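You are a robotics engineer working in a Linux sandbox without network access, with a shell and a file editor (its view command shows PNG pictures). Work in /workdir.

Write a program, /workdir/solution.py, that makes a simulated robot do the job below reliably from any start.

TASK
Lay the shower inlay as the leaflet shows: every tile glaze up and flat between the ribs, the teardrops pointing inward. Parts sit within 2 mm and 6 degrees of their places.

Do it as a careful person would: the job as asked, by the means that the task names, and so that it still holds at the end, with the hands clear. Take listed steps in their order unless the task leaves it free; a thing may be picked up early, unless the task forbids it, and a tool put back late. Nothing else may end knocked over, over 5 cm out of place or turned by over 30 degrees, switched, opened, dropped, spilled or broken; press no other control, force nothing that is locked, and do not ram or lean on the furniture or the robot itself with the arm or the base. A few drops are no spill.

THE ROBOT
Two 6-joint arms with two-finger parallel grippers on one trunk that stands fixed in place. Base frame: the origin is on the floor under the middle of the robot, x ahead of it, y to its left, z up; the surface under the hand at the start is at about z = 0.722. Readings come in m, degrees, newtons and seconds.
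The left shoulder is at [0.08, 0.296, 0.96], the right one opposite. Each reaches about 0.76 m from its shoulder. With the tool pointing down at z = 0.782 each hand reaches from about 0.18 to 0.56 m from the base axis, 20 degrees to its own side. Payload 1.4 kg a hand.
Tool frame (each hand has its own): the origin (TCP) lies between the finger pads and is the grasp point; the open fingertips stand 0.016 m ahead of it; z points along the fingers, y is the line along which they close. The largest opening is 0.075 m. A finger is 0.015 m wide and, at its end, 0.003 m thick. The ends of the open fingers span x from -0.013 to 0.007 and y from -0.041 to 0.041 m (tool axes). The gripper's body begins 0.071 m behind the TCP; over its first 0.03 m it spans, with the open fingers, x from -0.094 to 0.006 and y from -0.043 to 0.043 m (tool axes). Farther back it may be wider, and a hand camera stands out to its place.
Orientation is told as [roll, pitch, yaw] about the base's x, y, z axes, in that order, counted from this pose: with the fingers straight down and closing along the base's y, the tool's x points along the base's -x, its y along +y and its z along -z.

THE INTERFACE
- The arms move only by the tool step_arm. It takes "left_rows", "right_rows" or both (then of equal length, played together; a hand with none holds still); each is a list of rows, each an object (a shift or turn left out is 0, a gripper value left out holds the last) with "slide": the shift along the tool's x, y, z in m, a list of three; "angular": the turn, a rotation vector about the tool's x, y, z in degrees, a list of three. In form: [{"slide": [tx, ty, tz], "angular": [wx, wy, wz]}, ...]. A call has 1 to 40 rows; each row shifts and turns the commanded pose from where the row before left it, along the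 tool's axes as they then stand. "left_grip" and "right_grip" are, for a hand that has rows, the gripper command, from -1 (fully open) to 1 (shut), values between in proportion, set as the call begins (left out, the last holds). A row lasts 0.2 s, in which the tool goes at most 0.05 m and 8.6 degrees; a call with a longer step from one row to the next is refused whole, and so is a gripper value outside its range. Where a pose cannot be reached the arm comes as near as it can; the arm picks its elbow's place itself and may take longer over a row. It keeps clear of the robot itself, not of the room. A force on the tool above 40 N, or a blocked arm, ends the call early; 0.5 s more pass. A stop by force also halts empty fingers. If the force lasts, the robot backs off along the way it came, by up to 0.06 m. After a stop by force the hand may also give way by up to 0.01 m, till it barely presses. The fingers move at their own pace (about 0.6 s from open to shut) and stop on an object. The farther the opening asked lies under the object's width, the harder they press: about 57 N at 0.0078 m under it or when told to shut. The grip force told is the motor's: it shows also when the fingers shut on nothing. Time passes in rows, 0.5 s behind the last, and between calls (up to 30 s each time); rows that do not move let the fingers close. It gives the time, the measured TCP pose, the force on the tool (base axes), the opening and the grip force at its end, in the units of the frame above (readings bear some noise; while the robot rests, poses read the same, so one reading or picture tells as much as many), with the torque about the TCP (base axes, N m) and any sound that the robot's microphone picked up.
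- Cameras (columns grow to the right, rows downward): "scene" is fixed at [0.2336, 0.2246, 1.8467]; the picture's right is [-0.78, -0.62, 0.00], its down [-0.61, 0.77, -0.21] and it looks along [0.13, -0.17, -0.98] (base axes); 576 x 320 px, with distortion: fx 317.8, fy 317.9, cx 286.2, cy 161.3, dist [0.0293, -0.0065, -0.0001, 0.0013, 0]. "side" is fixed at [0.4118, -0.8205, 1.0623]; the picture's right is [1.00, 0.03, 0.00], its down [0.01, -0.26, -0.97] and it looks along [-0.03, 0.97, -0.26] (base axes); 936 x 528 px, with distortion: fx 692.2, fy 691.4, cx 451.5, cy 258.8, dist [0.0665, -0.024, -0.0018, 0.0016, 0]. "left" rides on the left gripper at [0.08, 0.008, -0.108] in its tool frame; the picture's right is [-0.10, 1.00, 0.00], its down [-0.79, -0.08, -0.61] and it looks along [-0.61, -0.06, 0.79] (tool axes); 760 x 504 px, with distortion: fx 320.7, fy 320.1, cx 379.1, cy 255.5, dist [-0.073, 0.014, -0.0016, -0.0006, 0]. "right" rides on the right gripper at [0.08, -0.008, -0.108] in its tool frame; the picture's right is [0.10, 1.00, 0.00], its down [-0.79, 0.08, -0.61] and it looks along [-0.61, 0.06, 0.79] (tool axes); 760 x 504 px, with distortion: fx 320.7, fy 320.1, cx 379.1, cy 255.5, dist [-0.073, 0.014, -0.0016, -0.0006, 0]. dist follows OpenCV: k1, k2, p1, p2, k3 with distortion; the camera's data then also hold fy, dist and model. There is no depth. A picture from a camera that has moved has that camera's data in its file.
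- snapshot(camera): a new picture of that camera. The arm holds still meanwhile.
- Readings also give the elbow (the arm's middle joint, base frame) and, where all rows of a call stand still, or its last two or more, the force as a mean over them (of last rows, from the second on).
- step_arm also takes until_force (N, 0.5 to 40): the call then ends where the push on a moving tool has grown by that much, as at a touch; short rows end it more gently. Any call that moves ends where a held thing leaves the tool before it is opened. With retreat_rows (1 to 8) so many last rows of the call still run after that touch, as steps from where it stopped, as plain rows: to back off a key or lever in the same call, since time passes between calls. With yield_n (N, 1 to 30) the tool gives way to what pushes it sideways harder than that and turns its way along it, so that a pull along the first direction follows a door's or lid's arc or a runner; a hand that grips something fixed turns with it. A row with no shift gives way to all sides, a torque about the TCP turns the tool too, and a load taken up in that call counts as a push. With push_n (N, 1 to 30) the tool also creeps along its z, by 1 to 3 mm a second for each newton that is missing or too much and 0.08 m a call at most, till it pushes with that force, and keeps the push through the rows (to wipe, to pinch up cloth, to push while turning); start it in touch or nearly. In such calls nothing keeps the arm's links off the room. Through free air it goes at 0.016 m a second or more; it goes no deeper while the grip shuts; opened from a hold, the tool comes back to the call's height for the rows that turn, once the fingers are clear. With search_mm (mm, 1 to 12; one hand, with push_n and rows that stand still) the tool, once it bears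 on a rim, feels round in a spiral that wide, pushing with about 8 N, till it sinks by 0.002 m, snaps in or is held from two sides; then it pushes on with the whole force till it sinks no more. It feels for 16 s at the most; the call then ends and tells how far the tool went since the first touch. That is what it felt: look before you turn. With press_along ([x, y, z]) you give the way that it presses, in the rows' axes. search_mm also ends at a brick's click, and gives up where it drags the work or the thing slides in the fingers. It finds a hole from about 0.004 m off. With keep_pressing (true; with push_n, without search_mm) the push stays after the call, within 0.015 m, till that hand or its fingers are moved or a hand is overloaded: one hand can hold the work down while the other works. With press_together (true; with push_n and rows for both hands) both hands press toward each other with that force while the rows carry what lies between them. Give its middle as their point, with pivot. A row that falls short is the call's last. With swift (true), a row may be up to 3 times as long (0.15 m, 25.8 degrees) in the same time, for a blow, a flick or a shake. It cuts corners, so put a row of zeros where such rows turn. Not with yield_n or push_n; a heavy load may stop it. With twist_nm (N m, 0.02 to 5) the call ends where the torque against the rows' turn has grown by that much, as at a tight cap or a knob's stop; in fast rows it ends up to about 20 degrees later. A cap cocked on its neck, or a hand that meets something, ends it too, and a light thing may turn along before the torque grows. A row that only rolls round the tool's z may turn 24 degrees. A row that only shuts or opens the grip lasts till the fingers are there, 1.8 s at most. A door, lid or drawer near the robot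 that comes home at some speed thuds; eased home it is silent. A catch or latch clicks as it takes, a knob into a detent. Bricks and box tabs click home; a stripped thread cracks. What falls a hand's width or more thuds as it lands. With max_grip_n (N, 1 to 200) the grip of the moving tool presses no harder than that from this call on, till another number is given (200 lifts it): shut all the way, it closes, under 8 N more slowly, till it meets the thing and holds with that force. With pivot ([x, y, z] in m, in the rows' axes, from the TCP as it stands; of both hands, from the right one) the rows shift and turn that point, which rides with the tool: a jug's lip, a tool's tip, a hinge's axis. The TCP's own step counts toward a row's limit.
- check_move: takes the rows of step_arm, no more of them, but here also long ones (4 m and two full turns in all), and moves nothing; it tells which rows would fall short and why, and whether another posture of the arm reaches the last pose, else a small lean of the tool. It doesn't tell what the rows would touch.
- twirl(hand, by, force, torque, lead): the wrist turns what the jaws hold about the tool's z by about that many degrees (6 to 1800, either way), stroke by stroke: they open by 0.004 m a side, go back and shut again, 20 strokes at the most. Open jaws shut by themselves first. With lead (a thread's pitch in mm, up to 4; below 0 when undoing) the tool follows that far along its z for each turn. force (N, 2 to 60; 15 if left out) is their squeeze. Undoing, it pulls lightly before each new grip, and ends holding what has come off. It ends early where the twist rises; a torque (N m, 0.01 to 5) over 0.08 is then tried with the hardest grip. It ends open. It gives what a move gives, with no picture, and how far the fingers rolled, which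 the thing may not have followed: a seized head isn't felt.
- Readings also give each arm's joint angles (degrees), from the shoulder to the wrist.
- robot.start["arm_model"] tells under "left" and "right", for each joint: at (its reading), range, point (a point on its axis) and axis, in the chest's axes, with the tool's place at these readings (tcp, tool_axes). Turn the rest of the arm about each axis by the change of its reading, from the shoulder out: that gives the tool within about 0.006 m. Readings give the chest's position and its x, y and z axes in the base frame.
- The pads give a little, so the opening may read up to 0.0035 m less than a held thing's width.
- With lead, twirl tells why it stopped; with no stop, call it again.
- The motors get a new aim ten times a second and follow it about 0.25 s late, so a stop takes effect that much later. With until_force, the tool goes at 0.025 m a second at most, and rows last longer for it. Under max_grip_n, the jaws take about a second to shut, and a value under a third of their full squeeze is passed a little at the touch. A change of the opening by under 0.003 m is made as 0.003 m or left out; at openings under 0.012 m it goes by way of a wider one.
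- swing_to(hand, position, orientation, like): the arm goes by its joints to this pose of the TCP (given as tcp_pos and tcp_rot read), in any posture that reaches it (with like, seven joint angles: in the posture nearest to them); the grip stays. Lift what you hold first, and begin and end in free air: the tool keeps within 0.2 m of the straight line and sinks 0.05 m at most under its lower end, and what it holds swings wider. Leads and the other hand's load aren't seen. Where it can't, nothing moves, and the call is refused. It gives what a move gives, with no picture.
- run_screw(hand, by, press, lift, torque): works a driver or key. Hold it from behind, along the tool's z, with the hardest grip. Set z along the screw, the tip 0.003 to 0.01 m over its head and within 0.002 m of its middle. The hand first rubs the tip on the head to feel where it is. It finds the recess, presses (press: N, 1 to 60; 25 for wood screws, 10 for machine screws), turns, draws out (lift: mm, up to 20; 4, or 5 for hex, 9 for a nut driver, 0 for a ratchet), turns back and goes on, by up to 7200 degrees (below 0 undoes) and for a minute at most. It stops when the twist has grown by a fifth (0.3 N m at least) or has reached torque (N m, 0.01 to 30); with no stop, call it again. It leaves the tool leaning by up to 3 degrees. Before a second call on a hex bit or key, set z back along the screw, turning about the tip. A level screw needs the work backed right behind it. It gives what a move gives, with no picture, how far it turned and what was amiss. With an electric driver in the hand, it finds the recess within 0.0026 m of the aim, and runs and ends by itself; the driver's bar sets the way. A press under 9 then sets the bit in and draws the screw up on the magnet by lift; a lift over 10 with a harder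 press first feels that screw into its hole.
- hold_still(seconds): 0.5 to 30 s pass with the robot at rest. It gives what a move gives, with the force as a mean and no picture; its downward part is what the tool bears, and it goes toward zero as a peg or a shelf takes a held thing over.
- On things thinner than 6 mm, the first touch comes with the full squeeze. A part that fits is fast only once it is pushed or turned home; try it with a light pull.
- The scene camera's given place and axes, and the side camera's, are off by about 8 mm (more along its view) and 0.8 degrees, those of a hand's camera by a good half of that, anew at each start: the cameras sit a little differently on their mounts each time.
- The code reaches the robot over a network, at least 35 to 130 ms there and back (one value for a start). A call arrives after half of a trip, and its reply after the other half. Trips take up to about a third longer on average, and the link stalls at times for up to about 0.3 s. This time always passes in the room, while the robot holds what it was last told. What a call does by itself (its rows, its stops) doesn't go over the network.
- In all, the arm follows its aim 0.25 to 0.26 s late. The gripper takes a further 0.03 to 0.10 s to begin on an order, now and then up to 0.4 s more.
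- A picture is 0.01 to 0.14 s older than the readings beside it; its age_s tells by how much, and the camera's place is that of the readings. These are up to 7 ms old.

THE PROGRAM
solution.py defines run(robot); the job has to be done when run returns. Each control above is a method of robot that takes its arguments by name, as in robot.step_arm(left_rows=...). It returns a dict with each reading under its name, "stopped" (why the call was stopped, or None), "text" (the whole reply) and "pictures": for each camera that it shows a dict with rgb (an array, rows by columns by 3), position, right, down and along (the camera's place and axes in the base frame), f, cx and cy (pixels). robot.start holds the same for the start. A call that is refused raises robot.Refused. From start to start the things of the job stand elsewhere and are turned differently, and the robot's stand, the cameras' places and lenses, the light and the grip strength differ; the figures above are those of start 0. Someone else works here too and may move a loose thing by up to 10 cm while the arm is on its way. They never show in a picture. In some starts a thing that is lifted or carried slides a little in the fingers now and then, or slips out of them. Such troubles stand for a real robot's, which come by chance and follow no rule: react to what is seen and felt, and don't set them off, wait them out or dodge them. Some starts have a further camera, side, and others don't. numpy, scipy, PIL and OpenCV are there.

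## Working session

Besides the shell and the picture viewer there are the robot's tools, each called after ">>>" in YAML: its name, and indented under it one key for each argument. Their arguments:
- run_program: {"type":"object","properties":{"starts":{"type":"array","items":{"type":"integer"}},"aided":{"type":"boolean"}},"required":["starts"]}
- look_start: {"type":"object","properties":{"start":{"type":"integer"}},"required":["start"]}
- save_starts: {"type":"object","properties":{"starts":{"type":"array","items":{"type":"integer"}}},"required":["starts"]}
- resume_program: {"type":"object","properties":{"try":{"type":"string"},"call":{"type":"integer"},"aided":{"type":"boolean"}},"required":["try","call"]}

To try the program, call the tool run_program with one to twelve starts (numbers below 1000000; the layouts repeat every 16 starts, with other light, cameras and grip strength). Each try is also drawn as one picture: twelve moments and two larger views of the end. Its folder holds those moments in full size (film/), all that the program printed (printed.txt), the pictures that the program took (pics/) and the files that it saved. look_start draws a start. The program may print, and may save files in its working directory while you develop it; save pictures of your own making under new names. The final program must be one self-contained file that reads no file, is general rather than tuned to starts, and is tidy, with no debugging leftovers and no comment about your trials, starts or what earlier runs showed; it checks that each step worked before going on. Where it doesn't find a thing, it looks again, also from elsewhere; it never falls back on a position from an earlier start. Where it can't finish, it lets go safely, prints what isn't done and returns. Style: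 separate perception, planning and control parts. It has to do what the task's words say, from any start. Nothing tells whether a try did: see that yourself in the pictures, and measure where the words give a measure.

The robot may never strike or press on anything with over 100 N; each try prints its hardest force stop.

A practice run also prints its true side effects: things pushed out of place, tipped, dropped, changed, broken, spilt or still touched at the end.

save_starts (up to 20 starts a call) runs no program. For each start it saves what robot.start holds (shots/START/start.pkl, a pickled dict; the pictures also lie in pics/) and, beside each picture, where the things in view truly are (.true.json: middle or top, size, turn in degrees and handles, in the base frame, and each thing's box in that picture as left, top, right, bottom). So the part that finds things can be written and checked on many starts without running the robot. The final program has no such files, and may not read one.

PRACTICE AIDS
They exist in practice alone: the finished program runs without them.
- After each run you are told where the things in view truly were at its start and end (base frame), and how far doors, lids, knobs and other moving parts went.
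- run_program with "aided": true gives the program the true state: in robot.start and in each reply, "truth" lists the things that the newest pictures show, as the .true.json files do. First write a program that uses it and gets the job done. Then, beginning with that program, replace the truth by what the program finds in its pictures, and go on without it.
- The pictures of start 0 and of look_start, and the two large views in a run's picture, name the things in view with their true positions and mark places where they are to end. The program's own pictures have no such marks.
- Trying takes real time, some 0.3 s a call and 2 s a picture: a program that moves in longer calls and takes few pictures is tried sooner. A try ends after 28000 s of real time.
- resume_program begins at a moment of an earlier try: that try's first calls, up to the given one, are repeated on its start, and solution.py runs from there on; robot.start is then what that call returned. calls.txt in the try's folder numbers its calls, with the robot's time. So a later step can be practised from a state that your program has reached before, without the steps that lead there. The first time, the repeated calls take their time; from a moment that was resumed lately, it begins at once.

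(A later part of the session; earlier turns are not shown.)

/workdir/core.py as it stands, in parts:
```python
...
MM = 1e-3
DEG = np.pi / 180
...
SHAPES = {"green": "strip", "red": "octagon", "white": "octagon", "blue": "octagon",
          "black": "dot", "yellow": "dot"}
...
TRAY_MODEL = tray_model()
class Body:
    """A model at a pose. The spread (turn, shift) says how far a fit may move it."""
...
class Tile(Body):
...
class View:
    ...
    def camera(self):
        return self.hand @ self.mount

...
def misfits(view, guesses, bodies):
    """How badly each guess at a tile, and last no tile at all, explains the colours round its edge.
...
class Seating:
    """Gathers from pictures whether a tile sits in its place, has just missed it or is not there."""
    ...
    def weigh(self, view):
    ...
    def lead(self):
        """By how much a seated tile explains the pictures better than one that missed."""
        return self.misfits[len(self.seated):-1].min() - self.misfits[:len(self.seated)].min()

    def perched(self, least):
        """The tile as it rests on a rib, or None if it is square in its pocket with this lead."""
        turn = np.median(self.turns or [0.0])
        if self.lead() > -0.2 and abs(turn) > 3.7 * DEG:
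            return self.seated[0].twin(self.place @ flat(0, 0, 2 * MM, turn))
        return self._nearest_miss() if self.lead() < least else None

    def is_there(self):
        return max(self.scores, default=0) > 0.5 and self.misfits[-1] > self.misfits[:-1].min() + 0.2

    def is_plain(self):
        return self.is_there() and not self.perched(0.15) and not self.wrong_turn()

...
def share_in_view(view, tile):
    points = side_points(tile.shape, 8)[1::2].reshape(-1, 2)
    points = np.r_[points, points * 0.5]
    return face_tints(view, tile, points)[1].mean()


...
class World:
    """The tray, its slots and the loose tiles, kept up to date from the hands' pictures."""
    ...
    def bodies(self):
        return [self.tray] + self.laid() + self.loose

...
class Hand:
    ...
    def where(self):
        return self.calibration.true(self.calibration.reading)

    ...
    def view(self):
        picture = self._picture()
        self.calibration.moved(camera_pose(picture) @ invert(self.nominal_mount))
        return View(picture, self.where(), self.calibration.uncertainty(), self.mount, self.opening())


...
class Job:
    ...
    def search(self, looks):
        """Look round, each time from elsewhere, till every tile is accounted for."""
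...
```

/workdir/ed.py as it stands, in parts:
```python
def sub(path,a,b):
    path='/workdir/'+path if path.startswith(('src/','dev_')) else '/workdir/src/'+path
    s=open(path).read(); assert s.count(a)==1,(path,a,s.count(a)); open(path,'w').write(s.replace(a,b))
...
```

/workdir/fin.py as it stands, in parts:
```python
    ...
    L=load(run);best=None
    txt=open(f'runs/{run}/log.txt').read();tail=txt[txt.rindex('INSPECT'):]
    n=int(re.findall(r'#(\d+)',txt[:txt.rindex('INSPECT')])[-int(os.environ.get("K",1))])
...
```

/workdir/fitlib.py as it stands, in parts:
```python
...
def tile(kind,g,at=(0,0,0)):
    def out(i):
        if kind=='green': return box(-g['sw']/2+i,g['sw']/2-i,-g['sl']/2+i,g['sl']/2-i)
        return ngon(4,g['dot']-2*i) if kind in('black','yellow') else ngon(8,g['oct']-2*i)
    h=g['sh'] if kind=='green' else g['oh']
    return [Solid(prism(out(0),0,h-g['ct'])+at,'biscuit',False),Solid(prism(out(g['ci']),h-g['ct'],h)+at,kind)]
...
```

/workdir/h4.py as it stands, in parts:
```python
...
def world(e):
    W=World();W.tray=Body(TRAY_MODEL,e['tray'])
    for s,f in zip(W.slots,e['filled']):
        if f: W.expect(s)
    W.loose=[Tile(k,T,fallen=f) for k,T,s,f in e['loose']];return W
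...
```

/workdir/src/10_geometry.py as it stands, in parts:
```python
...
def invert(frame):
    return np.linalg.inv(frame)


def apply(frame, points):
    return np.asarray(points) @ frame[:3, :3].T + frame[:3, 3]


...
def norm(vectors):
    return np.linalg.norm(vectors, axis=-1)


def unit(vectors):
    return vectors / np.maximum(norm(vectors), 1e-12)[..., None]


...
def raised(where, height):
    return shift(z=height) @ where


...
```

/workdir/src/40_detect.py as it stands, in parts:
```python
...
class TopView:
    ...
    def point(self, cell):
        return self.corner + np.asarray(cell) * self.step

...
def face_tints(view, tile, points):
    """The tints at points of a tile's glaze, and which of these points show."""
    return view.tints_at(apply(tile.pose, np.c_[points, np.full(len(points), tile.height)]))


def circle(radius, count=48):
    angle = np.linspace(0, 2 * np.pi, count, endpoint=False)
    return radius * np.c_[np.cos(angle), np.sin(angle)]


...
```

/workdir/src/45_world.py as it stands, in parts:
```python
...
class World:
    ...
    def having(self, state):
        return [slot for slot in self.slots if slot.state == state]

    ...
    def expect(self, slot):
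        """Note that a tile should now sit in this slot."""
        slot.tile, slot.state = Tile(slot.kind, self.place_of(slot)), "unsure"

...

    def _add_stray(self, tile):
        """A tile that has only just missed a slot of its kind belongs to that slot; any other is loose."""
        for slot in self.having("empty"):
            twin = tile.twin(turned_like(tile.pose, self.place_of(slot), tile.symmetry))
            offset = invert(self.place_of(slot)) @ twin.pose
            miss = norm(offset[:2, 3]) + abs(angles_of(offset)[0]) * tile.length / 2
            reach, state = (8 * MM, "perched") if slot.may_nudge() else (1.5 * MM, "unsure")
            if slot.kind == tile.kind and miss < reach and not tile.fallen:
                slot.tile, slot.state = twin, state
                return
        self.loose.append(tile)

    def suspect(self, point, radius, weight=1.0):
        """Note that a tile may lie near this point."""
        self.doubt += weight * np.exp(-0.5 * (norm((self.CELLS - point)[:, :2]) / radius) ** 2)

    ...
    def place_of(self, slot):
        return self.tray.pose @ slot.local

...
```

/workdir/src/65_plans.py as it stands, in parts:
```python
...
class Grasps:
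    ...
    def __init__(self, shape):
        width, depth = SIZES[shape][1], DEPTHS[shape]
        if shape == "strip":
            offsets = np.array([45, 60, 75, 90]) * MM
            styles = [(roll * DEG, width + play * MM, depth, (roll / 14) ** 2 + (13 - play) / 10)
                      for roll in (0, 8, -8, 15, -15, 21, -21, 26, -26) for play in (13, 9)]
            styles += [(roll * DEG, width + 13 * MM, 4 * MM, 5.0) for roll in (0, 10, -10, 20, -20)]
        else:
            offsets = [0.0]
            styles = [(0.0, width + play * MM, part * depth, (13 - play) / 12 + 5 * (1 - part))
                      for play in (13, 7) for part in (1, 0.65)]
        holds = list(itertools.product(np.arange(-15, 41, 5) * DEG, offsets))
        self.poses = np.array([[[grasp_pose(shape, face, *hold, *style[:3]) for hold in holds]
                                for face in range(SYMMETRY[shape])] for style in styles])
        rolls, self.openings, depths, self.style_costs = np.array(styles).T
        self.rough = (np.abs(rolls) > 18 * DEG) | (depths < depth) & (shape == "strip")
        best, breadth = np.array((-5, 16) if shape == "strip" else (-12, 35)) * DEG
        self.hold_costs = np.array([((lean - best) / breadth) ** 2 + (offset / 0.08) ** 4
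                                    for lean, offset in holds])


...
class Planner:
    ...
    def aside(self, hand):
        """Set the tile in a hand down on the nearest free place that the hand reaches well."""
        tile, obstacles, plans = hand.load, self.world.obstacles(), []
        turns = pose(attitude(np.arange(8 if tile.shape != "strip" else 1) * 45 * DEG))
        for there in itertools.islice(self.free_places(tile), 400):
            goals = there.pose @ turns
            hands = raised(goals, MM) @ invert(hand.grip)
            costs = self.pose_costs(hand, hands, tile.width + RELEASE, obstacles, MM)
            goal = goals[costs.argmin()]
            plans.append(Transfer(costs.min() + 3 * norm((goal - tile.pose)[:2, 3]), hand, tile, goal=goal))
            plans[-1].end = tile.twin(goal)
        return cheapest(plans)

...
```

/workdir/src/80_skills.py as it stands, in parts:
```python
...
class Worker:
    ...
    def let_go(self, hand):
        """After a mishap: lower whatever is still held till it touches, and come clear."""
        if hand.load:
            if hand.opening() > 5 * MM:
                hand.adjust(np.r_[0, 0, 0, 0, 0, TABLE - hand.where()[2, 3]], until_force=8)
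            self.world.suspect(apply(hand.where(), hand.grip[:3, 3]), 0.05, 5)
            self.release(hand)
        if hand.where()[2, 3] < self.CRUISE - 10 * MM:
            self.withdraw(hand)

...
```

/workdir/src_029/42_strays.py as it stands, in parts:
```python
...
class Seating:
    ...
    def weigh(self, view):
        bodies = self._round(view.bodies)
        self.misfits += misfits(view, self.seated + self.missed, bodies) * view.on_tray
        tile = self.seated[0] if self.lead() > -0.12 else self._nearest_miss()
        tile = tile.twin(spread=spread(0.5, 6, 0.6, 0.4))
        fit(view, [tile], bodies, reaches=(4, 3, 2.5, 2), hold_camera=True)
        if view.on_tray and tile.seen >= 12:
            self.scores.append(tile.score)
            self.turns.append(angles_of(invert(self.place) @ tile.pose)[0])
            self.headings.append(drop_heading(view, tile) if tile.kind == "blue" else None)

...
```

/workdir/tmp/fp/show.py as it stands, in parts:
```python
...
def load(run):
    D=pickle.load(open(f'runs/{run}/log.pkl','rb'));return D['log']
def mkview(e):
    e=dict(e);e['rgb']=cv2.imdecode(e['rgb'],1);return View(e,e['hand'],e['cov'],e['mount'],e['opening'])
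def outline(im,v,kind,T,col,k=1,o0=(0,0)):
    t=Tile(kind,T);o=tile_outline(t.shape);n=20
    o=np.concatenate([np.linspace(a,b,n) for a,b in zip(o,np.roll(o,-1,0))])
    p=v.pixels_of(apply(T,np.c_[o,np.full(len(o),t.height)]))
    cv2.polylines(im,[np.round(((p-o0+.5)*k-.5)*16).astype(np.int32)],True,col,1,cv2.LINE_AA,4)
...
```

```bash
cd /workdir && cat > e100.py <<'E'
from ed import *
sub('src/65_plans.py','''        self.hold_costs = np.array([((lean - best) / breadth) ** 2 + (offset / 0.08) ** 4
                                    for lean, offset in holds])
''','''        leans, offsets = np.array(holds).T
        glaze_hidden = np.maximum(leans - 20 * DEG, 0) / (8 * DEG)
        self.hold_costs = ((leans - best) / breadth) ** 2 + (offsets / 0.08) ** 4 + glaze_hidden ** 2
''')
sub('src/65_plans.py','hands = raised(goals, MM) @ invert(hand.grip)','hands = raised(goals, 5 * MM) @ invert(hand.grip)')
sub('src/45_world.py','''    def _add_stray(self, tile):''','''    def mislay(self, kind, point):
        """Note that a tile has left the fingers about here; it may have dropped into a slot."""
        self.suspect(point, 0.05, 5)
        for slot in self.having("empty"):
            if slot.kind == kind and norm(self.place_of(slot)[:2, 3] - point[:2]) < 15 * MM:
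                self.expect(slot)

    def _add_stray(self, tile):''')
sub('src/80_skills.py','self.world.suspect(apply(hand.where(), hand.grip[:3, 3]), 0.05, 5)','self.world.mislay(hand.load.kind, apply(hand.where(), hand.grip[:3, 3]))')
E
cat ed.py; PYTHONPATH=. python e100.py && python build.py dev_common.py && grep -h -A12 'held thing left' runs/02[6-9]_*/log.txt | grep 'play\|STRAY\|CHECK\|PLAN' | cut -c1-170 | head -40
```

```text
def sub(path,a,b):
    path='/workdir/'+path if path.startswith(('src/','dev_')) else '/workdir/src/'+path
    s=open(path).read(); assert s.count(a)==1,(path,a,s.count(a)); open(path,'w').write(s.replace(a,b))
def cut(path,a,b,new):
    """replace from a (inclusive) up to b (exclusive)"""
    path='/workdir/'+path if path.startswith(('src/','dev_')) else '/workdir/src/'+path
    s=open(path).read(); assert s.count(a)==1,(path,a,s.count(a)); i=s.index(a); j=len(s) if b is None else s.index(b,i+1)
    open(path,'w').write(s[:i]+new+s[j:])
True 2716 lines
  !! play right stopped in row 7 (right hand): the held thing left the tool; the commanded pose is now the measured one [] [530.92 -98.47 767.28] [-0.1 -0.2  0.1]
PLAN take white right 1.88 [524.3  -95.76 722.  ] [14.88 -0.    0.  ] grasp [45. 25.  0.] [-0.6 -0.6  5. ] 67.0 white tile at (57, -28) mm in the tray 0.0s t 535.4
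  !! play right stopped in row 7 (right hand): the held thing left the tool; the commanded pose is now the measured one [] [267.49 -80.8  773.2 ] [ 0.2 -0.2  0.2]
PLAN take white left 0.72 [427.91 447.79 722.  ] [-2.22 -0.    0.  ] grasp [-45. -10.   0.] [-4.  4.  5.] 67.0 white tile at (0, 86) mm in the tray 0.2s t 335.1
  !! play left stopped in row 5 (left hand): the held thing left the tool; the commanded pose is now the measured one [] [489.83 318.14 774.38] [ 3.7 -0.3 -0.7]
PLAN take blue left 1.17 [310.53 326.17 722.  ] [53.98 -0.    0.  ] grasp [45. 10.  0.] [-1.8 -1.8  5. ] 67.0 blue tile at (-57, 86) mm in the tray 0.1s t 570.8
  !! play left stopped in row 5 (left hand): the held thing left the tool; the commanded pose is now the measured one [] [297.06 312.4  770.77] [ 0.   0.1 -2.1]
PLAN take blue left 1.04 [313.66 324.52 722.  ] [54.99 -0.    0.  ] grasp [ 45. -10.   0.] [-4. -4.  5.] 67.0 blue tile at (-57, 86) mm in the tray 0.1s t 596.3
  !! play left stopped in row 7 (left hand): the held thing left the tool; the commanded pose is now the measured one [] [505.24 411.38 786.62] [-1.1 -1.2 -0.1]
STRAY green [ 84.79 389.74 -12.4 ] [138.22  -0.05  -0.  ] 0.82 loose 26
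PLAN take green left 1.07 [548.2  365.49 722.  ] [136.8   -0.05  -0.  ] grasp [180.  -5.   0.] [51.3 -0.   9.5] 27.2 green tile at (-94, 0) mm in the tray 0.1s t 239.7
  !! play left stopped in row 4 (left hand): the held thing left the tool; the commanded pose is now the measured one [] [425.18 184.19 773.75] [ 0.4 -0.2 -2. ]
PLAN take white left 0.73 [431.92 172.03 722.  ] [32.49 -0.    0.  ] grasp [-135.   -5.    0.] [3.5 3.5 5. ] 67.0 white tile at (57, 28) mm in the tray 0.1s t 642.8
  !! play right stopped in row 5 (right hand): the held thing left the tool; the commanded pose is now the measured one [] [518.98 -44.45 787.03] [-2.9 -0.8 -0.2]
PLAN take white right 2.31 [618.17 -51.04 722.  ] [ 3.47 -0.    0.  ] grasp [-0. 30.  0.] [-0.4  0.   5. ] 67.0 white tile at (-57, -28) mm in the tray 0.1s t 592.0
  !! play left stopped in row 13 (left hand): the held thing left the tool; the commanded pose is now the measured one [] [431.99 281.6  769.27] [ 0.2  0.8 -0.1]
PLAN take red left 0.79 [401.31 303.3  722.  ] [23.7 -0.   0. ] grasp [-45. -15.   0.] [-4.4  4.4  5. ] 67.0 red tile at (0, 28) mm in the tray 0.1s t 342.1
  !! play right stopped in row 6 (right hand): the held thing left the tool; the commanded pose is now the measured one [] [ 588.22 -129.28  772.02] [ 1.3 -0.1 -0.8]
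PLAN take white right 2.48 [ 587.63 -132.5   722.  ] [18.17 -0.    0.  ] grasp [45. 30.  0.] [-0.3 -0.3  5. ] 67.0 white tile at (57, -28) mm in the tray 0.0s t 583.3
```

```bash
cd /workdir && cat src/00_head.py src/20_models.py
```

```text
"""Lay the shower inlay: two strips, twelve octagons and six dots into a ribbed tray.

Perception fits solid models of the fingers, the tray and the tiles to the edges in the
hand cameras' pictures. Planning picks the arm, the grasp and the way. Control steers the
fingertips by what the camera sees, and the job checks every step in a new picture.

Lengths are in metres and angles in radians. A hand's frame has its origin between the
fingertips, x away from its camera, y along the closing line and z up along the fingers.
"""
import itertools
from collections import Counter
from contextlib import suppress

import cv2
import numpy as np
from scipy.optimize import linear_sum_assignment
from scipy.spatial import ConvexHull
from scipy.spatial.transform import Rotation

MM = 1e-3
DEG = np.pi / 180

TABLE = 0.722
BOARD = 12.4 * MM
FLOOR = TABLE + BOARD
PITCH = 57 * MM
RIDGE = 4.15 * MM
RIM = 9.45 * MM
INNER = np.array([101.8, 113.2]) * MM
OUTER = np.array([105.8, 117.6]) * MM
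CHANNEL = 94.1 * MM

SIZES = {
    "octagon": np.array([54.0, 54.0, 10.0]) * MM,
    "dot": np.array([20.8, 20.8, 10.0]) * MM,
    "strip": np.array([225.0, 14.2, 16.0]) * MM,
}
SHAPES = {"green": "strip", "red": "octagon", "white": "octagon", "blue": "octagon",
          "black": "dot", "yellow": "dot"}
# How far down a tile's side its glaze stands out from the body.
GLAZE_BAND = {"green": 1.7 * MM, "red": 1.55 * MM, "white": 0.2 * MM, "blue": 1.7 * MM,
              "black": 1.9 * MM, "yellow": 0.6 * MM}
SYMMETRY = {"octagon": 8, "dot": 4, "strip": 2}
COLOURS = {
    "wood": (165, 140, 100), "board": (150, 145, 135), "rib": (165, 80, 40),
    "brass": (140, 110, 30), "biscuit": (125, 105, 88), "border": (45, 45, 45),
    "bare": (187, 164, 132), "band": (60, 105, 80),
    "green": (60, 110, 80), "red": (170, 62, 48), "white": (205, 200, 185),
    "blue": (42, 72, 125), "black": (45, 43, 40), "yellow": (205, 160, 45),
}
MATERIALS = list(COLOURS)

# The outline of one finger as the hand's camera sees it, with the pad at y = 0.
FINGER = np.array([[49.45, 1.76, 45.7], [13.14, -0.34, 5.1], [0.28, 0.19, 0.0],
                   [-1.21, 2.65, 0.7], [-1.37, 7.55, 28.85], [-1.52, 22.82, 65.6],
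                   [-3.37, 24.27, 74.1]]) * MM
WIDEST = 75 * MM


class Trouble(Exception):
    """A step did not work; the job looks again and tries anew."""


# ======================================================================================
# Perception: models of the things
# ======================================================================================

class Solid:
    """A convex piece of one material."""

    def __init__(self, corners, material, tracked=True):
        self.corners = np.asarray(corners, float)
        self.material = MATERIALS.index(material)
        hull = ConvexHull(self.corners)
        alike = np.abs(hull.equations[:, None] - hull.equations).max(-1) < 1e-6
        first, face = np.unique(alike.argmax(1), return_inverse=True)
        self.planes = hull.equations[first]
        self.edges = [(*self.corners[np.delete(triangle, k)],
                       self.planes[face[i], :3], self.planes[face[j], :3])
                      for i, triangle in enumerate(hull.simplices)
                      for k, j in enumerate(hull.neighbors[i]) if tracked and face[i] < face[j]]


class Model:
    """Solids in one frame, with points spread along their edges."""

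    SPACING = 1.25 * MM

    def __init__(self, solids):
        self.solids = solids
        rows = []
        for index, solid in enumerate(solids):
            for start, end, left, right in solid.edges:
                length = norm(end - start)
                count = int(length / self.SPACING)
                for k in range(count if length > 3 * MM else 0):
                    part = (k + 0.5) / count
                    rows.append([*(start + part * (end - start)), *(end - start) / length,
                                 *left, *right, min(part, 1 - part) * length,
                                 k - count // 2, index, len(rows) - k])
        rows = np.array(rows)
        self.points, self.tangents, self.left, self.right = np.split(rows[:, :12], 4, axis=1)
        self.to_corner = rows[:, 12]
        self.rank, self.solid, self.edge = rows[:, 13:].astype(int).T


def tile_outline(shape, inset=0.0):
    x, y, _ = SIZES[shape] / 2 - inset
    return octagon(2 * x) if shape == "octagon" else rectangle(-x, x, -y, y)


def side_points(shape, count, inset=0.0):
    """So many points along each side of a tile's outline, side by side."""
    corners = tile_outline(shape, inset)
    part = (np.arange(count)[:, None] + 0.5) / count
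    return corners[:, None] + part * (np.roll(corners, 1, axis=0) - corners)[:, None]


def face_grid(shape, step, margin=0.0):
    """Points over a tile's face and a margin round it, and how far inside the outline each lies."""
    x, y, _ = SIZES[shape] / 2 + margin
    points = np.mgrid[-x:x:step, -y:y:step].reshape(2, -1).T
    inside = depth_inside(tile_outline(shape), points)
    return points[inside > -margin], inside[inside > -margin]


def tile_model(kind):
    """The origin is the middle of the underside; a teardrop points along x."""
    shape = SHAPES[kind]
    top = SIZES[shape][2]
    seam = top - GLAZE_BAND[kind]
    return Model([Solid(prism(tile_outline(shape), 0, seam), "biscuit", False),
                  Solid(prism(tile_outline(shape, 0.35 * MM), seam, top), kind)])


def fallen_strip_model():
    """A strip that lies on its side, with its glaze toward y."""
    length, height, width = SIZES["strip"]
    seam = width / 2 - 2.6 * MM
    return Model([Solid(prism(rectangle(-length / 2, length / 2, *span), 0, height), material)
                  for span, material in (((-width / 2, seam), "bare"), ((seam, width / 2), "band"))])


def rib(start, end):
    along = unit(np.subtract(end, start))
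    side = np.array([-along[1], along[0]]) * 0.885 * MM
    section = [(-1, 0), (1, 0), (-1, 2.6 * MM), (1, 2.6 * MM), (0, RIDGE)]
    return Solid([[*(point + k * side), z] for point in (start, end) for k, z in section], "rib")


def tray_border():
    """The outlines of the rim's four bars and of the fixed triangles along it."""
    (u, v), (wide, long), leg = INNER, OUTER, 12.8 * MM
    bars, triangles = [], []
    for s in (-1, 1):
        bars += [rectangle(s * u, s * wide, -long, long), rectangle(-u, u, s * v, s * long)]
        a, b = s * (np.array([1.5, 2]) * PITCH - 1.5 * MM)
        triangles += [[(a, y - leg), (a, y + leg), (a - s * leg, y)] for y in (-PITCH, 0, PITCH)]
        triangles += [[(x - leg, b), (x + leg, b), (x, b - s * leg)] for x in (-PITCH / 2, PITCH / 2)]
        triangles += [[(a, t * b), (a, t * (b - s * leg)), (a - s * leg, t * b)] for t in (-1, 1)]
    return bars, list(np.array(triangles))


def tray_model():
    """The origin is the middle of the pockets' floor; y runs along the long side."""
    solids, seen = [], set()
    cell = octagon(PITCH)
    for i, j, k in itertools.product((-1, 0, 1), (-1.5, -0.5, 0.5, 1.5), range(8)):
        start, end = cell[[k - 1, k]] + np.array([i, j]) * PITCH
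        u, v = np.round((start + end) / 2 / PITCH, 2)
        if (u, v) not in seen and abs(u) < 1.5 and abs(v) < 2:
            seen.add((u, v))
            solids.append(rib(start, end))
    solids += [rib(np.array([u, -2]) * PITCH, np.array([u, 2]) * PITCH) for u in (-1.5, 1.5)]
    for bar in BARS:
        crest = np.clip(bar, -INNER - [2 * MM, 1], INNER + [2 * MM, 1])
        solids.append(Solid(prism(crest, 0.6 * MM, RIM), "brass"))
        if (crest != bar).any():
            solids.append(Solid(prism(crest + np.sign(bar) * [2 * MM, 0], 0, RIM), "brass", False))
    solids += [Solid(prism(triangle, 0, RIM), "border", False) for triangle in TRIANGLES]
    return Model(solids + [Solid(prism(TRAY_OUTLINE, -BOARD, 0), "board", False)])


BARS, TRIANGLES = tray_border()
TRAY_OUTLINE = rectangle(-1, 1, -1, 1) * OUTER
TILE_MODELS = {kind: tile_model(kind) for kind in SHAPES}
FALLEN_STRIP = fallen_strip_model()
TRAY_MODEL = tray_model()


class Body:
    """A model at a pose. The spread (turn, shift) says how far a fit may move it."""

    def __init__(self, model, where, spread=None):
        self.model, self.pose, self.spread = model, where, spread
        self.in_hand = False
        self.score, self.seen = 0.0, 0


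class Tile(Body):
    def __init__(self, kind, where, spread=None, fallen=False):
        super().__init__(FALLEN_STRIP if fallen else TILE_MODELS[kind], where, spread)
        self.kind, self.shape, self.fallen = kind, SHAPES[kind], fallen
        self.length, self.width, self.height = SIZES[self.shape][[0, 2, 1] if fallen else [0, 1, 2]]
        self.symmetry = 1 if kind == "blue" or fallen else SYMMETRY[self.shape]
        self.range = np.inf

    def twin(self, where=None, spread=None):
        return Tile(self.kind, self.pose if where is None else where, spread, self.fallen)

    def on_table(self):
        return self.pose[2, 3] < TABLE + 0.8 * MM

    def top(self):
        return apply(self.pose, prism(tile_outline(self.shape), 0, self.height))[:, 2].max()

    def middle(self):
        return apply(self.pose, (0, 0, self.height / 2))

    def footprint(self):
        return carry_outline(self.pose, tile_outline(self.shape))


def spread(tilt, yaw, across, height):
    """Standard deviations, given in degrees and millimetres."""
    return np.array([tilt * DEG, tilt * DEG, yaw * DEG, across * MM, across * MM, height * MM])
```

```bash
cd /workdir && cat > st_empty.py <<'E'
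from show import *
import re,glob,collections
res=collections.defaultdict(list)
for run in sorted(glob.glob('runs/029_*'))[int(sys.argv[1])::2]:
    run=run[5:];L=load(run);txt=open(f'runs/{run}/log.txt').read();txt=txt[:txt.index('INSPECT')]
    for m in list(re.finditer(r'CHECK .*? tray (\d+) filled (\d+)',txt)):
        k,n=int(m[1]),int(m[2]);e=L[n];v=mkview(e);W=World();W.tray=Body(TRAY_MODEL,e['tray'])
        for i,(s,f) in enumerate(zip(W.slots,e['filled'])):
            if f or i==k: W.expect(s);s.state='seated'
        v.bodies=W.bodies();v.on_tray=True
        c=[s for s in W.having('empty') if s.kind==W.slots[k].kind or SHAPES[s.kind]==SHAPES[W.slots[k].kind]=='dot']
        c=[s for s in c if share_in_view(v,Tile(s.kind,W.place_of(s)))>.8]
        for s in sorted(c,key=lambda s:norm(s.local[:2,3]-W.slots[k].local[:2,3]))[:2]:
            S=Seating(s.kind,W.place_of(s),W.bodies());S.weigh(v)
            res[s.kind].append((S.is_there(),round(max(S.scores,default=0),2),round(S.misfits[-1]-S.misfits[:-1].min(),2),run,n))
for k,r in res.items(): print(k,len(r),sum(x[0] for x in r),'max score',max(x[1] for x in r),'max gain',max(x[2] for x in r),[x for x in r if x[0]][:6])
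E
(python st_empty.py 0 > tmp/a.txt 2>&1 & python st_empty.py 1 > tmp/b.txt 2>&1; wait); cat tmp/a.txt tmp/b.txt
```

```text
green 6 0 max score 0.62 max gain -0.04 []
red 4 0 max score 1.0 max gain -0.35 []
white 40 0 max score 0.98 max gain -0.06 []
blue 8 0 max score 0.35 max gain -0.65 []
black 38 1 max score 0.96 max gain 0.3 [(np.True_, np.float64(0.87), np.float64(0.3), '029_start79', 215)]
yellow 13 1 max score 0.97 max gain 0.56 [(np.True_, np.float64(0.97), np.float64(0.56), '029_start91', 192)]
green 6 0 max score 0.58 max gain -0.01 []
white 42 0 max score 0.87 max gain -0.58 []
blue 4 0 max score 0.25 max gain -0.82 []
yellow 22 0 max score 0.94 max gain 0.09 []
black 24 0 max score 0.93 max gain 0.01 []
red 1 0 max score 0.69 max gain -0.78 []
```

```bash
cd /workdir && cat > st_e2.py <<'E'
from show import *
import re
ims=[]
for run,n in (('029_start79',215),('029_start91',192)):
    L=load(run);txt=open(f'runs/{run}/log.txt').read()
    k=int(re.search(rf'CHECK .*? tray (\d+) filled {n} ',txt)[1]);e=L[n];v=mkview(e);W=World();W.tray=Body(TRAY_MODEL,e['tray'])
    for i,(s,f) in enumerate(zip(W.slots,e['filled'])):
        if f or i==k: W.expect(s);s.state='seated'
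    v.bodies=W.bodies();v.on_tray=True;im=v.rgb.copy()
    for s in W.having('empty'):
        S=Seating(s.kind,W.place_of(s),W.bodies());S.weigh(v)
        print(run,s,S.is_there(),S.scores,round(S.misfits[-1]-S.misfits[:-1].min(),2),round(S.lead(),2),S.is_plain(),bool(S.perched(.02)))
        if S.is_there(): outline(im,v,s.kind,W.place_of(s),(255,0,255))
    ims.append(im)
cv2.imwrite('tmp/v.png',np.hstack(ims)[...,::-1])
E
python st_e2.py
```

```text
029_start79 black tile at (28, 57) mm in the tray False [np.float64(0.002470157480793933)] -1.18 -0.16 False True
029_start79 black tile at (28, -57) mm in the tray True [np.float64(0.8663729056570815)] 0.3 0.15 True False
029_start79 black tile at (-28, 57) mm in the tray False [] -0.44 -0.14 False True
029_start79 yellow tile at (28, 0) mm in the tray False [np.float64(0.5122600380333934)] -0.95 -0.04 False True
029_start79 yellow tile at (-28, 0) mm in the tray False [np.float64(0.4211204365180977)] -0.6 0.01 False True
029_start91 black tile at (28, 57) mm in the tray False [np.float64(0.5712045855882212)] -0.62 0.07 False False
029_start91 yellow tile at (28, 0) mm in the tray False [np.float64(0.8841334943028253)] -0.88 0.09 False False
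029_start91 yellow tile at (-28, 0) mm in the tray True [np.float64(0.9656517111743663)] 0.56 0.25 True False
```

View /workdir/tmp/v.png

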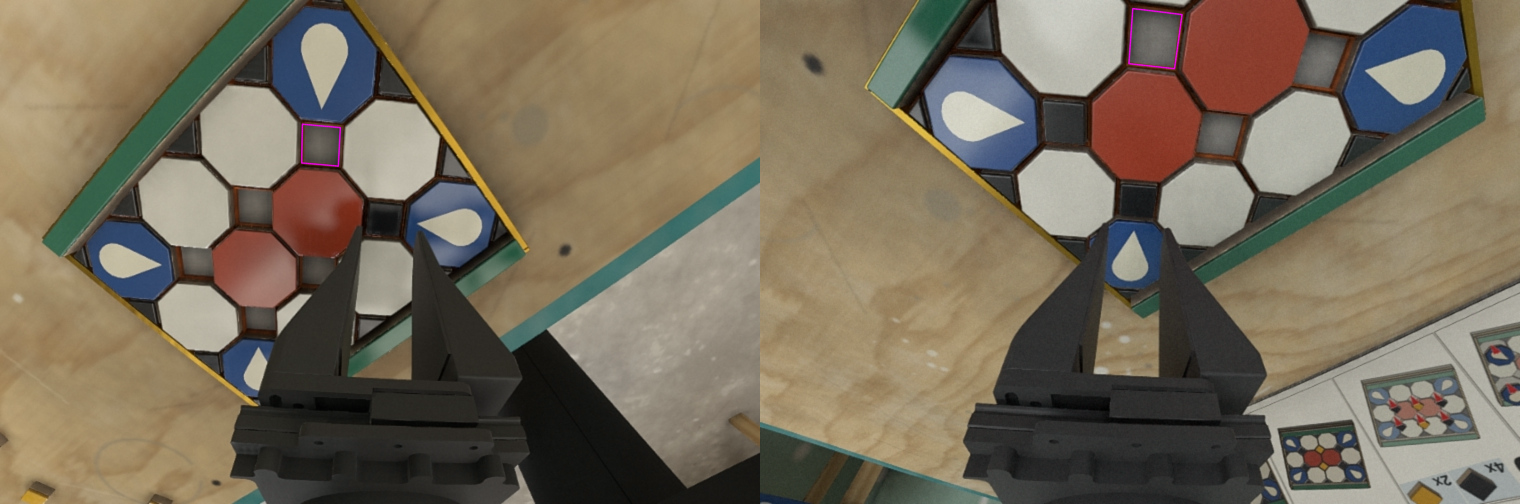

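```bash
cd /workdir && grep -n 'def face_tints' -A75 src/40_detect.py; grep -n 'def tints' -A22 src/*.py | head -70
```

```text
101:def face_tints(view, tile, points):
102-    """The tints at points of a tile's glaze, and which of these points show."""
103-    return view.tints_at(apply(tile.pose, np.c_[points, np.full(len(points), tile.height)]))
104-
105-
106-def circle(radius, count=48):
107-    angle = np.linspace(0, 2 * np.pi, count, endpoint=False)
108-    return radius * np.c_[np.cos(angle), np.sin(angle)]
109-
110-
111-def glaze_kind(view, tile):
112-    """Which glaze a tile has, by its tint beside the wood's; glare only makes it paler."""
113-    points = circle(5 * MM if tile.shape == "dot" else 0.41 * tile.width) * [tile.length / tile.width, 1]
114-    tint, shows = face_tints(view, tile, points)
115-    if shows.mean() < (0.15 if tile.shape == "strip" else 0.4):
116-        return None
117-    redder, bluer, lighter = np.median(tint[shows], axis=0)
118-    if tile.shape == "strip":
119-        return "green" if redder < -0.15 and bluer < 0.18 else None
120-    if tile.shape == "dot":
121-        if bluer < -0.1 and lighter > -0.4:
122-            return "yellow"
123-        return "black" if -0.35 < redder < 0.05 and 0.08 < bluer < 0.55 and lighter < 0.1 else None
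124-    if redder > 0.05:
125-        return "red"
126-    if bluer > 0.5 or drop_heading(view, tile) is not None:
127-        return "blue"
128-    return "white" if lighter > 0 and bluer > 0.1 and shows.mean() > 0.6 else None
129-
130-
131-def drop_heading(view, tile):
132-    """The turn from a blue tile's x to its teardrop's tip, or None where that is unclear."""
133-    points = np.concatenate([circle(radius) for radius in np.arange(4, 23, 2) * MM])
134-    tint, shows = face_tints(view, tile, points)
135-    if shows.mean() < 0.6:
136-        return None
137-    turns, matches = np.arange(8) * 45 * DEG, []
138-    for turn in turns:
139-        x, y = (points[shows] @ attitude(turn)[:2, :2]).T / MM
140-        drop = (np.hypot(x + 8.5, y) < 12) | ((x > -4) & (np.abs(y) < 0.445 * (21 - x)))
141-        matches.append(np.corrcoef(drop, -tint[shows, 1])[0, 1])
142-    second, best = np.sort(matches)[-2:]
143-    return turns[np.argmax(matches)] if best > max(0.7, second + 0.1) else None
144-
145-
146-def outline_yaw(view, tile):
147-    """The turn about the vertical at which the glaze's outline meets the strongest edges."""
148-    rim = side_points(tile.shape, 7, 0.4 * MM).reshape(-1, 2)
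149-    turns = np.arange(12) / 12 * 2 * np.pi / SYMMETRY[tile.shape]
150-    merits = []
151-    for turn in turns:
152-        frame = tile.pose @ flat(0, 0, tile.height, turn)
153-        sides = [view.pixels_of(apply(frame, np.c_[rim + side * unit(rim), 0 * rim[:, 0]]))
154-                 for side in (-1.2 * MM, 1.2 * MM)]
155-        inner, outer = pick_pixels(view.tones, np.array(sides))
156-        merits.append((norm(inner - outer) * view.is_free(sides[1])).sum())
157-    return turns[np.argmax(merits)]
158-
159-
160-def lies_on_wood(view, tile):
161-    """Whether enough of the tile shows, with bare wood on every side that shows."""
162-    rim, least = side_points(tile.shape, 10), {"dot": 0.8, "octagon": 0.5, "strip": 0.15}[tile.shape]
163-    if face_tints(view, tile, rim.reshape(-1, 2))[1].mean() < least:
164-        return False
165-    bare = []
166-    for side in rim:
167-        around = prism(side + 13 * MM * unit(side.mean(0)), 0, tile.height)
168-        tint, shows = view.tints_at(apply(tile.pose, around))
169-        like = (norm(tint[:, :2]) < 0.16).reshape(2, -1).any(0)[shows.reshape(2, -1).all(0)]
170-        bare.append(like.mean() if len(like) > 2 else 1.0)
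171-    return min(bare[1::2]) > 0.3 if tile.shape == "strip" else np.mean(bare) > 0.4
172-
173-
174-def bareness(tint):
175-    """From -1 to 1: how like a tile's unglazed side a tint is."""
176-    return np.clip((0.065 - norm(tint[..., :2] - (-0.03, 0.11))) / 0.04, -1, 1)
src/30_vision.py:20:def tints(rgb):
src/30_vision.py-21-    """Logarithms of red over green, of blue over green and of green."""
src/30_vision.py-22-    red, green, blue = np.moveaxis(np.log(np.maximum(rgb, 0, dtype=np.float32) + 8), -1, 0)
src/30_vision.py-23-    return np.stack([red - green, blue - green, green], -1)
src/30_vision.py-24-
src/30_vision.py-25-
src/30_vision.py-26-def wood_tint(rgb):
src/30_vision.py-27-    samples, tint = tints(rgb), tints(np.array(COLOURS["wood"]))
src/30_vision.py-28-    for width in (0.15, 0.12, 0.1, 0.08):
src/30_vision.py-29-        near = samples[norm(samples[:, :2] - tint[:2]) < width]
src/30_vision.py-30-        tint = np.median(near, axis=0) if len(near) > 200 else tint
src/30_vision.py-31-    return tint
src/30_vision.py-32-
src/30_vision.py-33-
src/30_vision.py-34-def finger_outlines(opening):
src/30_vision.py-35-    return [(FINGER + [0, opening / 2, 0]) * [1, side, 1] for side in (-1, 1)]
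src/30_vision.py-36-
src/30_vision.py-37-
src/30_vision.py-38-class View:
src/30_vision.py-39-    """A hand camera's picture, with the hand's pose and how uncertain that pose is."""
src/30_vision.py-40-
src/30_vision.py-41-    def __init__(self, picture, hand, covariance, mount, opening):
src/30_vision.py-42-        self.rgb = np.asarray(picture["rgb"])
--
src/30_vision.py:74:    def tints_at(self, points):
src/30_vision.py-75-        """The tints, less the wood's, at a list of points, and which of these points show."""
src/30_vision.py-76-        pixels = self.pixels_of(points)
src/30_vision.py-77-        return tints(pick_pixels(self.rgb, pixels[:, None])[:, 0]) - self.wood, self.is_free(pixels)
src/30_vision.py-78-
src/30_vision.py-79-    def _beside_gripper(self):
src/30_vision.py-80-        covered = np.zeros(self.rgb.shape[:2], np.uint8)
src/30_vision.py-81-        covered[[0, -1]] = covered[:, [0, -1]] = 1
src/30_vision.py-82-        half = max(self.opening / 2 + 25 * MM, 50 * MM)
src/30_vision.py-83-        body = np.array([[-4 * MM, -half, 70 * MM], [-4 * MM, half, 70 * MM],
src/30_vision.py-84-                         [60 * MM, half, 110 * MM], [60 * MM, -half, 110 * MM]])
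src/30_vision.py-85-        for outline in finger_outlines(self.opening) + [body]:
src/30_vision.py-86-            if outline is not body:
src/30_vision.py-87-                outline = np.r_[outline, outline[[-1, 0]] + [50 * MM, 0, 35 * MM]]
src/30_vision.py-88-            pixels = self.project(apply(invert(self.mount), outline))
src/30_vision.py-89-            cv2.fillPoly(covered, [np.round(pixels).astype(np.int32)], 1)
src/30_vision.py-90-        return cv2.dilate(covered, cv2.getStructuringElement(cv2.MORPH_ELLIPSE, (7, 7))) == 0
src/30_vision.py-91-
src/30_vision.py-92-
src/30_vision.py-93-def first_hits(solids, directions):
src/30_vision.py-94-    """For rays (x, y, 1) from the camera: the index of the nearest solid, or -1, and its depth."""
src/30_vision.py-95-    order = np.argsort(directions[:, 0])
src/30_vision.py-96-    rays = np.c_[directions[order], np.ones(len(order))]
```

```bash
cd /workdir && cat > st_tint.py <<'E'
from show import *
import re,glob,collections
R=[]
def dt(v,kind,T):
    t,s=face_tints(v,Tile(kind,T),circle(5*MM))
    return np.median(t[s],axis=0) if s.mean()>.8 else None
for run in sorted(glob.glob('runs/02[89]_*'))[int(sys.argv[1])::2]:
    run=run[5:];L=load(run);txt=open(f'runs/{run}/log.txt').read();txt0=txt[:txt.index('INSPECT')]
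    ns=[(int(m[1]),int(m[2])+j) for m in re.finditer(r'CHECK .*? tray (\d+) filled (\d+) (\d)',txt0) for j in range(int(m[3]))]
    ns+=[(-1,int(x)) for x in re.findall(r'#(\d+)',txt0)[-2:]]
    for k,n in ns:
        if 0<=k<10: continue
        e=L[n];v=mkview(e);W=World();W.tray=Body(TRAY_MODEL,e['tray'])
        for i,(s,f) in enumerate(zip(W.slots,e['filled'])):
            if SHAPES[s.kind]!='dot': continue
            t=dt(v,s.kind,W.place_of(s))
            sight=unit(v.camera()[:3,3]-W.place_of(s)[:3,3])
            if t is not None: R.append((s.kind if f or i==k else 'empty',i==k or k<0,*t,np.arccos(sight[2])/DEG,run,n,i))
pickle.dump(R,open(f'tmp/tint{sys.argv[1]}.pkl','wb'))
E
(python st_tint.py 0 & python st_tint.py 1; wait); python - <<'E'
import pickle,numpy as np
np.set_printoptions(precision=2,suppress=True,linewidth=200)
R=pickle.load(open('tmp/tint0.pkl','rb'))+pickle.load(open('tmp/tint1.pkl','rb'))
for k in ('black','yellow','empty'):
    for lo,hi in ((0,10),(10,20),(20,35),(35,90)):
        a=np.array([r[2:5] for r in R if r[0]==k and lo<=r[5]<hi])
        if len(a): print(k,lo,hi,len(a),*[np.percentile(a[:,j],[0,2,10,50,90,98,100]) for j in (1,2)])
E
```

```text
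black 0 10 70 [0.21 0.22 0.23 0.24 0.26 0.26 0.27] [-1.03 -0.98 -0.91 -0.72 -0.39 -0.22 -0.1 ]
black 10 20 192 [0.2  0.22 0.23 0.25 0.29 0.32 0.33] [-1.8  -1.74 -1.38 -1.06 -0.21 -0.08 -0.03]
black 20 35 200 [0.19 0.2  0.21 0.24 0.27 0.29 0.31] [-1.7  -1.54 -1.35 -0.97 -0.41 -0.07  0.04]
black 35 90 147 [0.17 0.18 0.19 0.21 0.25 0.26 0.29] [-1.33 -1.11 -1.02 -0.89 -0.64 -0.27 -0.14]
yellow 0 10 46 [-0.89 -0.88 -0.85 -0.52 -0.22 -0.11 -0.09] [-0.04 -0.01  0.02  0.09  0.18  0.22  0.27]
yellow 10 20 111 [-1.42 -1.4  -1.31 -0.87 -0.34 -0.16 -0.12] [-0.2  -0.15 -0.08  0.04  0.13  0.24  0.29]
yellow 20 35 123 [-1.22 -1.21 -1.14 -0.81 -0.13 -0.03 -0.01] [-0.1  -0.05 -0.03  0.04  0.21  0.33  0.35]
yellow 35 90 73 [-1.04 -1.01 -0.92 -0.75 -0.53 -0.48 -0.06] [-0.06 -0.04 -0.02  0.04  0.1   0.17  0.34]
empty 0 10 25 [0.18 0.19 0.2  0.2  0.21 0.21 0.21] [-0.38 -0.38 -0.36 -0.23 -0.16 -0.14 -0.12]
empty 10 20 143 [0.18 0.18 0.19 0.2  0.22 0.22 0.23] [-0.42 -0.39 -0.36 -0.25 -0.19 -0.15 -0.11]
empty 20 35 306 [0.17 0.18 0.19 0.2  0.22 0.22 0.22] [-1.08 -0.54 -0.47 -0.32 -0.23 -0.18 -0.15]
empty 35 90 382 [-0.26 -0.22 -0.11  0.18  0.21  0.21  0.22] [-1.24 -1.1  -0.89 -0.53 -0.32 -0.25 -0.17]
```

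```bash
cd /workdir && python - <<'E'
import pickle,numpy as np
np.set_printoptions(precision=2,suppress=True,linewidth=200)
R=pickle.load(open('tmp/tint0.pkl','rb'))+pickle.load(open('tmp/tint1.pkl','rb'))
for b,l in ((.225,-.45),(.23,-.5),(.235,-.5)):
  for k in ('black','yellow','empty'):
    for lo,hi in ((0,20),(20,90)):
        a=np.array([r[2:5] for r in R if r[0]==k and lo<=r[5]<hi])
        m=(a[:,1]>.12)&(a[:,1]<b)&(a[:,2]>l)
        print(b,l,k,lo,len(a),m.sum(),end=' | ')
  print()
for k in ('black','empty'):
    a=np.array([r[2:5] for r in R if r[0]==k and r[4]>-.5]);print(k,len(a),np.percentile(a[:,0],[0,2,10,50,90,98,100]),np.percentile(a[:,1],[0,2,10,50,90,98,100]),np.percentile(a[:,1]-a[:,0],[0,2,10,50,90,98,100]))
E
```

```text
0.225 -0.45 black 0 262 0 | 0.225 -0.45 black 20 347 0 | 0.225 -0.45 yellow 0 157 0 | 0.225 -0.45 yellow 20 196 0 | 0.225 -0.45 empty 0 168 166 | 0.225 -0.45 empty 20 688 396 | 
0.23 -0.5 black 0 262 0 | 0.23 -0.5 black 20 347 3 | 0.23 -0.5 yellow 0 157 0 | 0.23 -0.5 yellow 20 196 0 | 0.23 -0.5 empty 0 168 168 | 0.23 -0.5 empty 20 688 453 | 
0.235 -0.5 black 0 262 1 | 0.235 -0.5 black 20 347 6 | 0.235 -0.5 yellow 0 157 0 | 0.235 -0.5 yellow 20 196 0 | 0.235 -0.5 empty 0 168 168 | 0.235 -0.5 empty 20 688 453 | 
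black 71 [-0.14 -0.14 -0.13 -0.13 -0.12 -0.11 -0.11] [0.23 0.23 0.24 0.25 0.26 0.27 0.27] [0.35 0.35 0.36 0.37 0.39 0.4  0.4 ]
empty 628 [-0.12 -0.11 -0.1  -0.09 -0.07  0.02  0.2 ] [0.02 0.15 0.19 0.2  0.22 0.22 0.23] [-0.17  0.13  0.26  0.29  0.31  0.32  0.34]
```

```bash
cd /workdir && cat > e101.py <<'E'
from ed import *
sub('src/40_detect.py','''def drop_heading(view, tile):''','''def shows_floor(view, tile):
    """Whether a pocket's grey floor shows where a dot should be; glare on black glaze is bluer."""
    tint, shows = face_tints(view, tile, circle(5 * MM))
    if tile.shape != "dot" or shows.mean() < 0.8:
        return False
    redder, bluer, lighter = np.median(tint[shows], axis=0)
    return lighter > -0.45 and 0.2 < bluer - redder < 0.33


def drop_heading(view, tile):''')
sub('src/42_strays.py','''        if view.on_tray and tile.seen >= 12:
''','''        if view.on_tray and tile.seen >= 12 and not shows_floor(view, tile):
''')
E
PYTHONPATH=. python e101.py && python build.py dev_common.py && (python st_empty.py 0 > tmp/a.txt 2>&1 & python st_empty.py 1 > tmp/b.txt 2>&1; wait); cat tmp/a.txt tmp/b.txt; grep -n . runs/029_start79/calls.txt | awk 'NR%60==0' | cut -c1-100
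```

```text
True 2725 lines
green 6 0 max score 0.62 max gain -0.04 []
red 4 0 max score 1.0 max gain -0.35 []
white 40 0 max score 0.98 max gain -0.06 []
blue 8 0 max score 0.35 max gain -0.65 []
black 38 0 max score 0.81 max gain 0.3 []
yellow 13 0 max score 0.37 max gain 0.56 []
green 6 0 max score 0.58 max gain -0.01 []
white 42 0 max score 0.87 max gain -0.58 []
blue 4 0 max score 0.25 max gain -0.82 []
yellow 22 0 max score 0.44 max gain 0.09 []
black 24 0 max score 0.66 max gain 0.01 []
red 1 0 max score 0.69 max gain -0.78 []
60:60 143.4 s step_arm
120:120 262.6 s step_arm
180:180 334.5 s snapshot
240:240 405.1 s step_arm
300:300 485.9 s step_arm
360:360 574.2 s step_arm
420:420 656.1 s step_arm
480:480 716.5 s step_arm
540:540 830.5 s snapshot
600:600 924.7 s step_arm
660:660 1043.4 s snapshot
720:720 1108.1 s step_arm
780:780 1232.5 s step_arm
```

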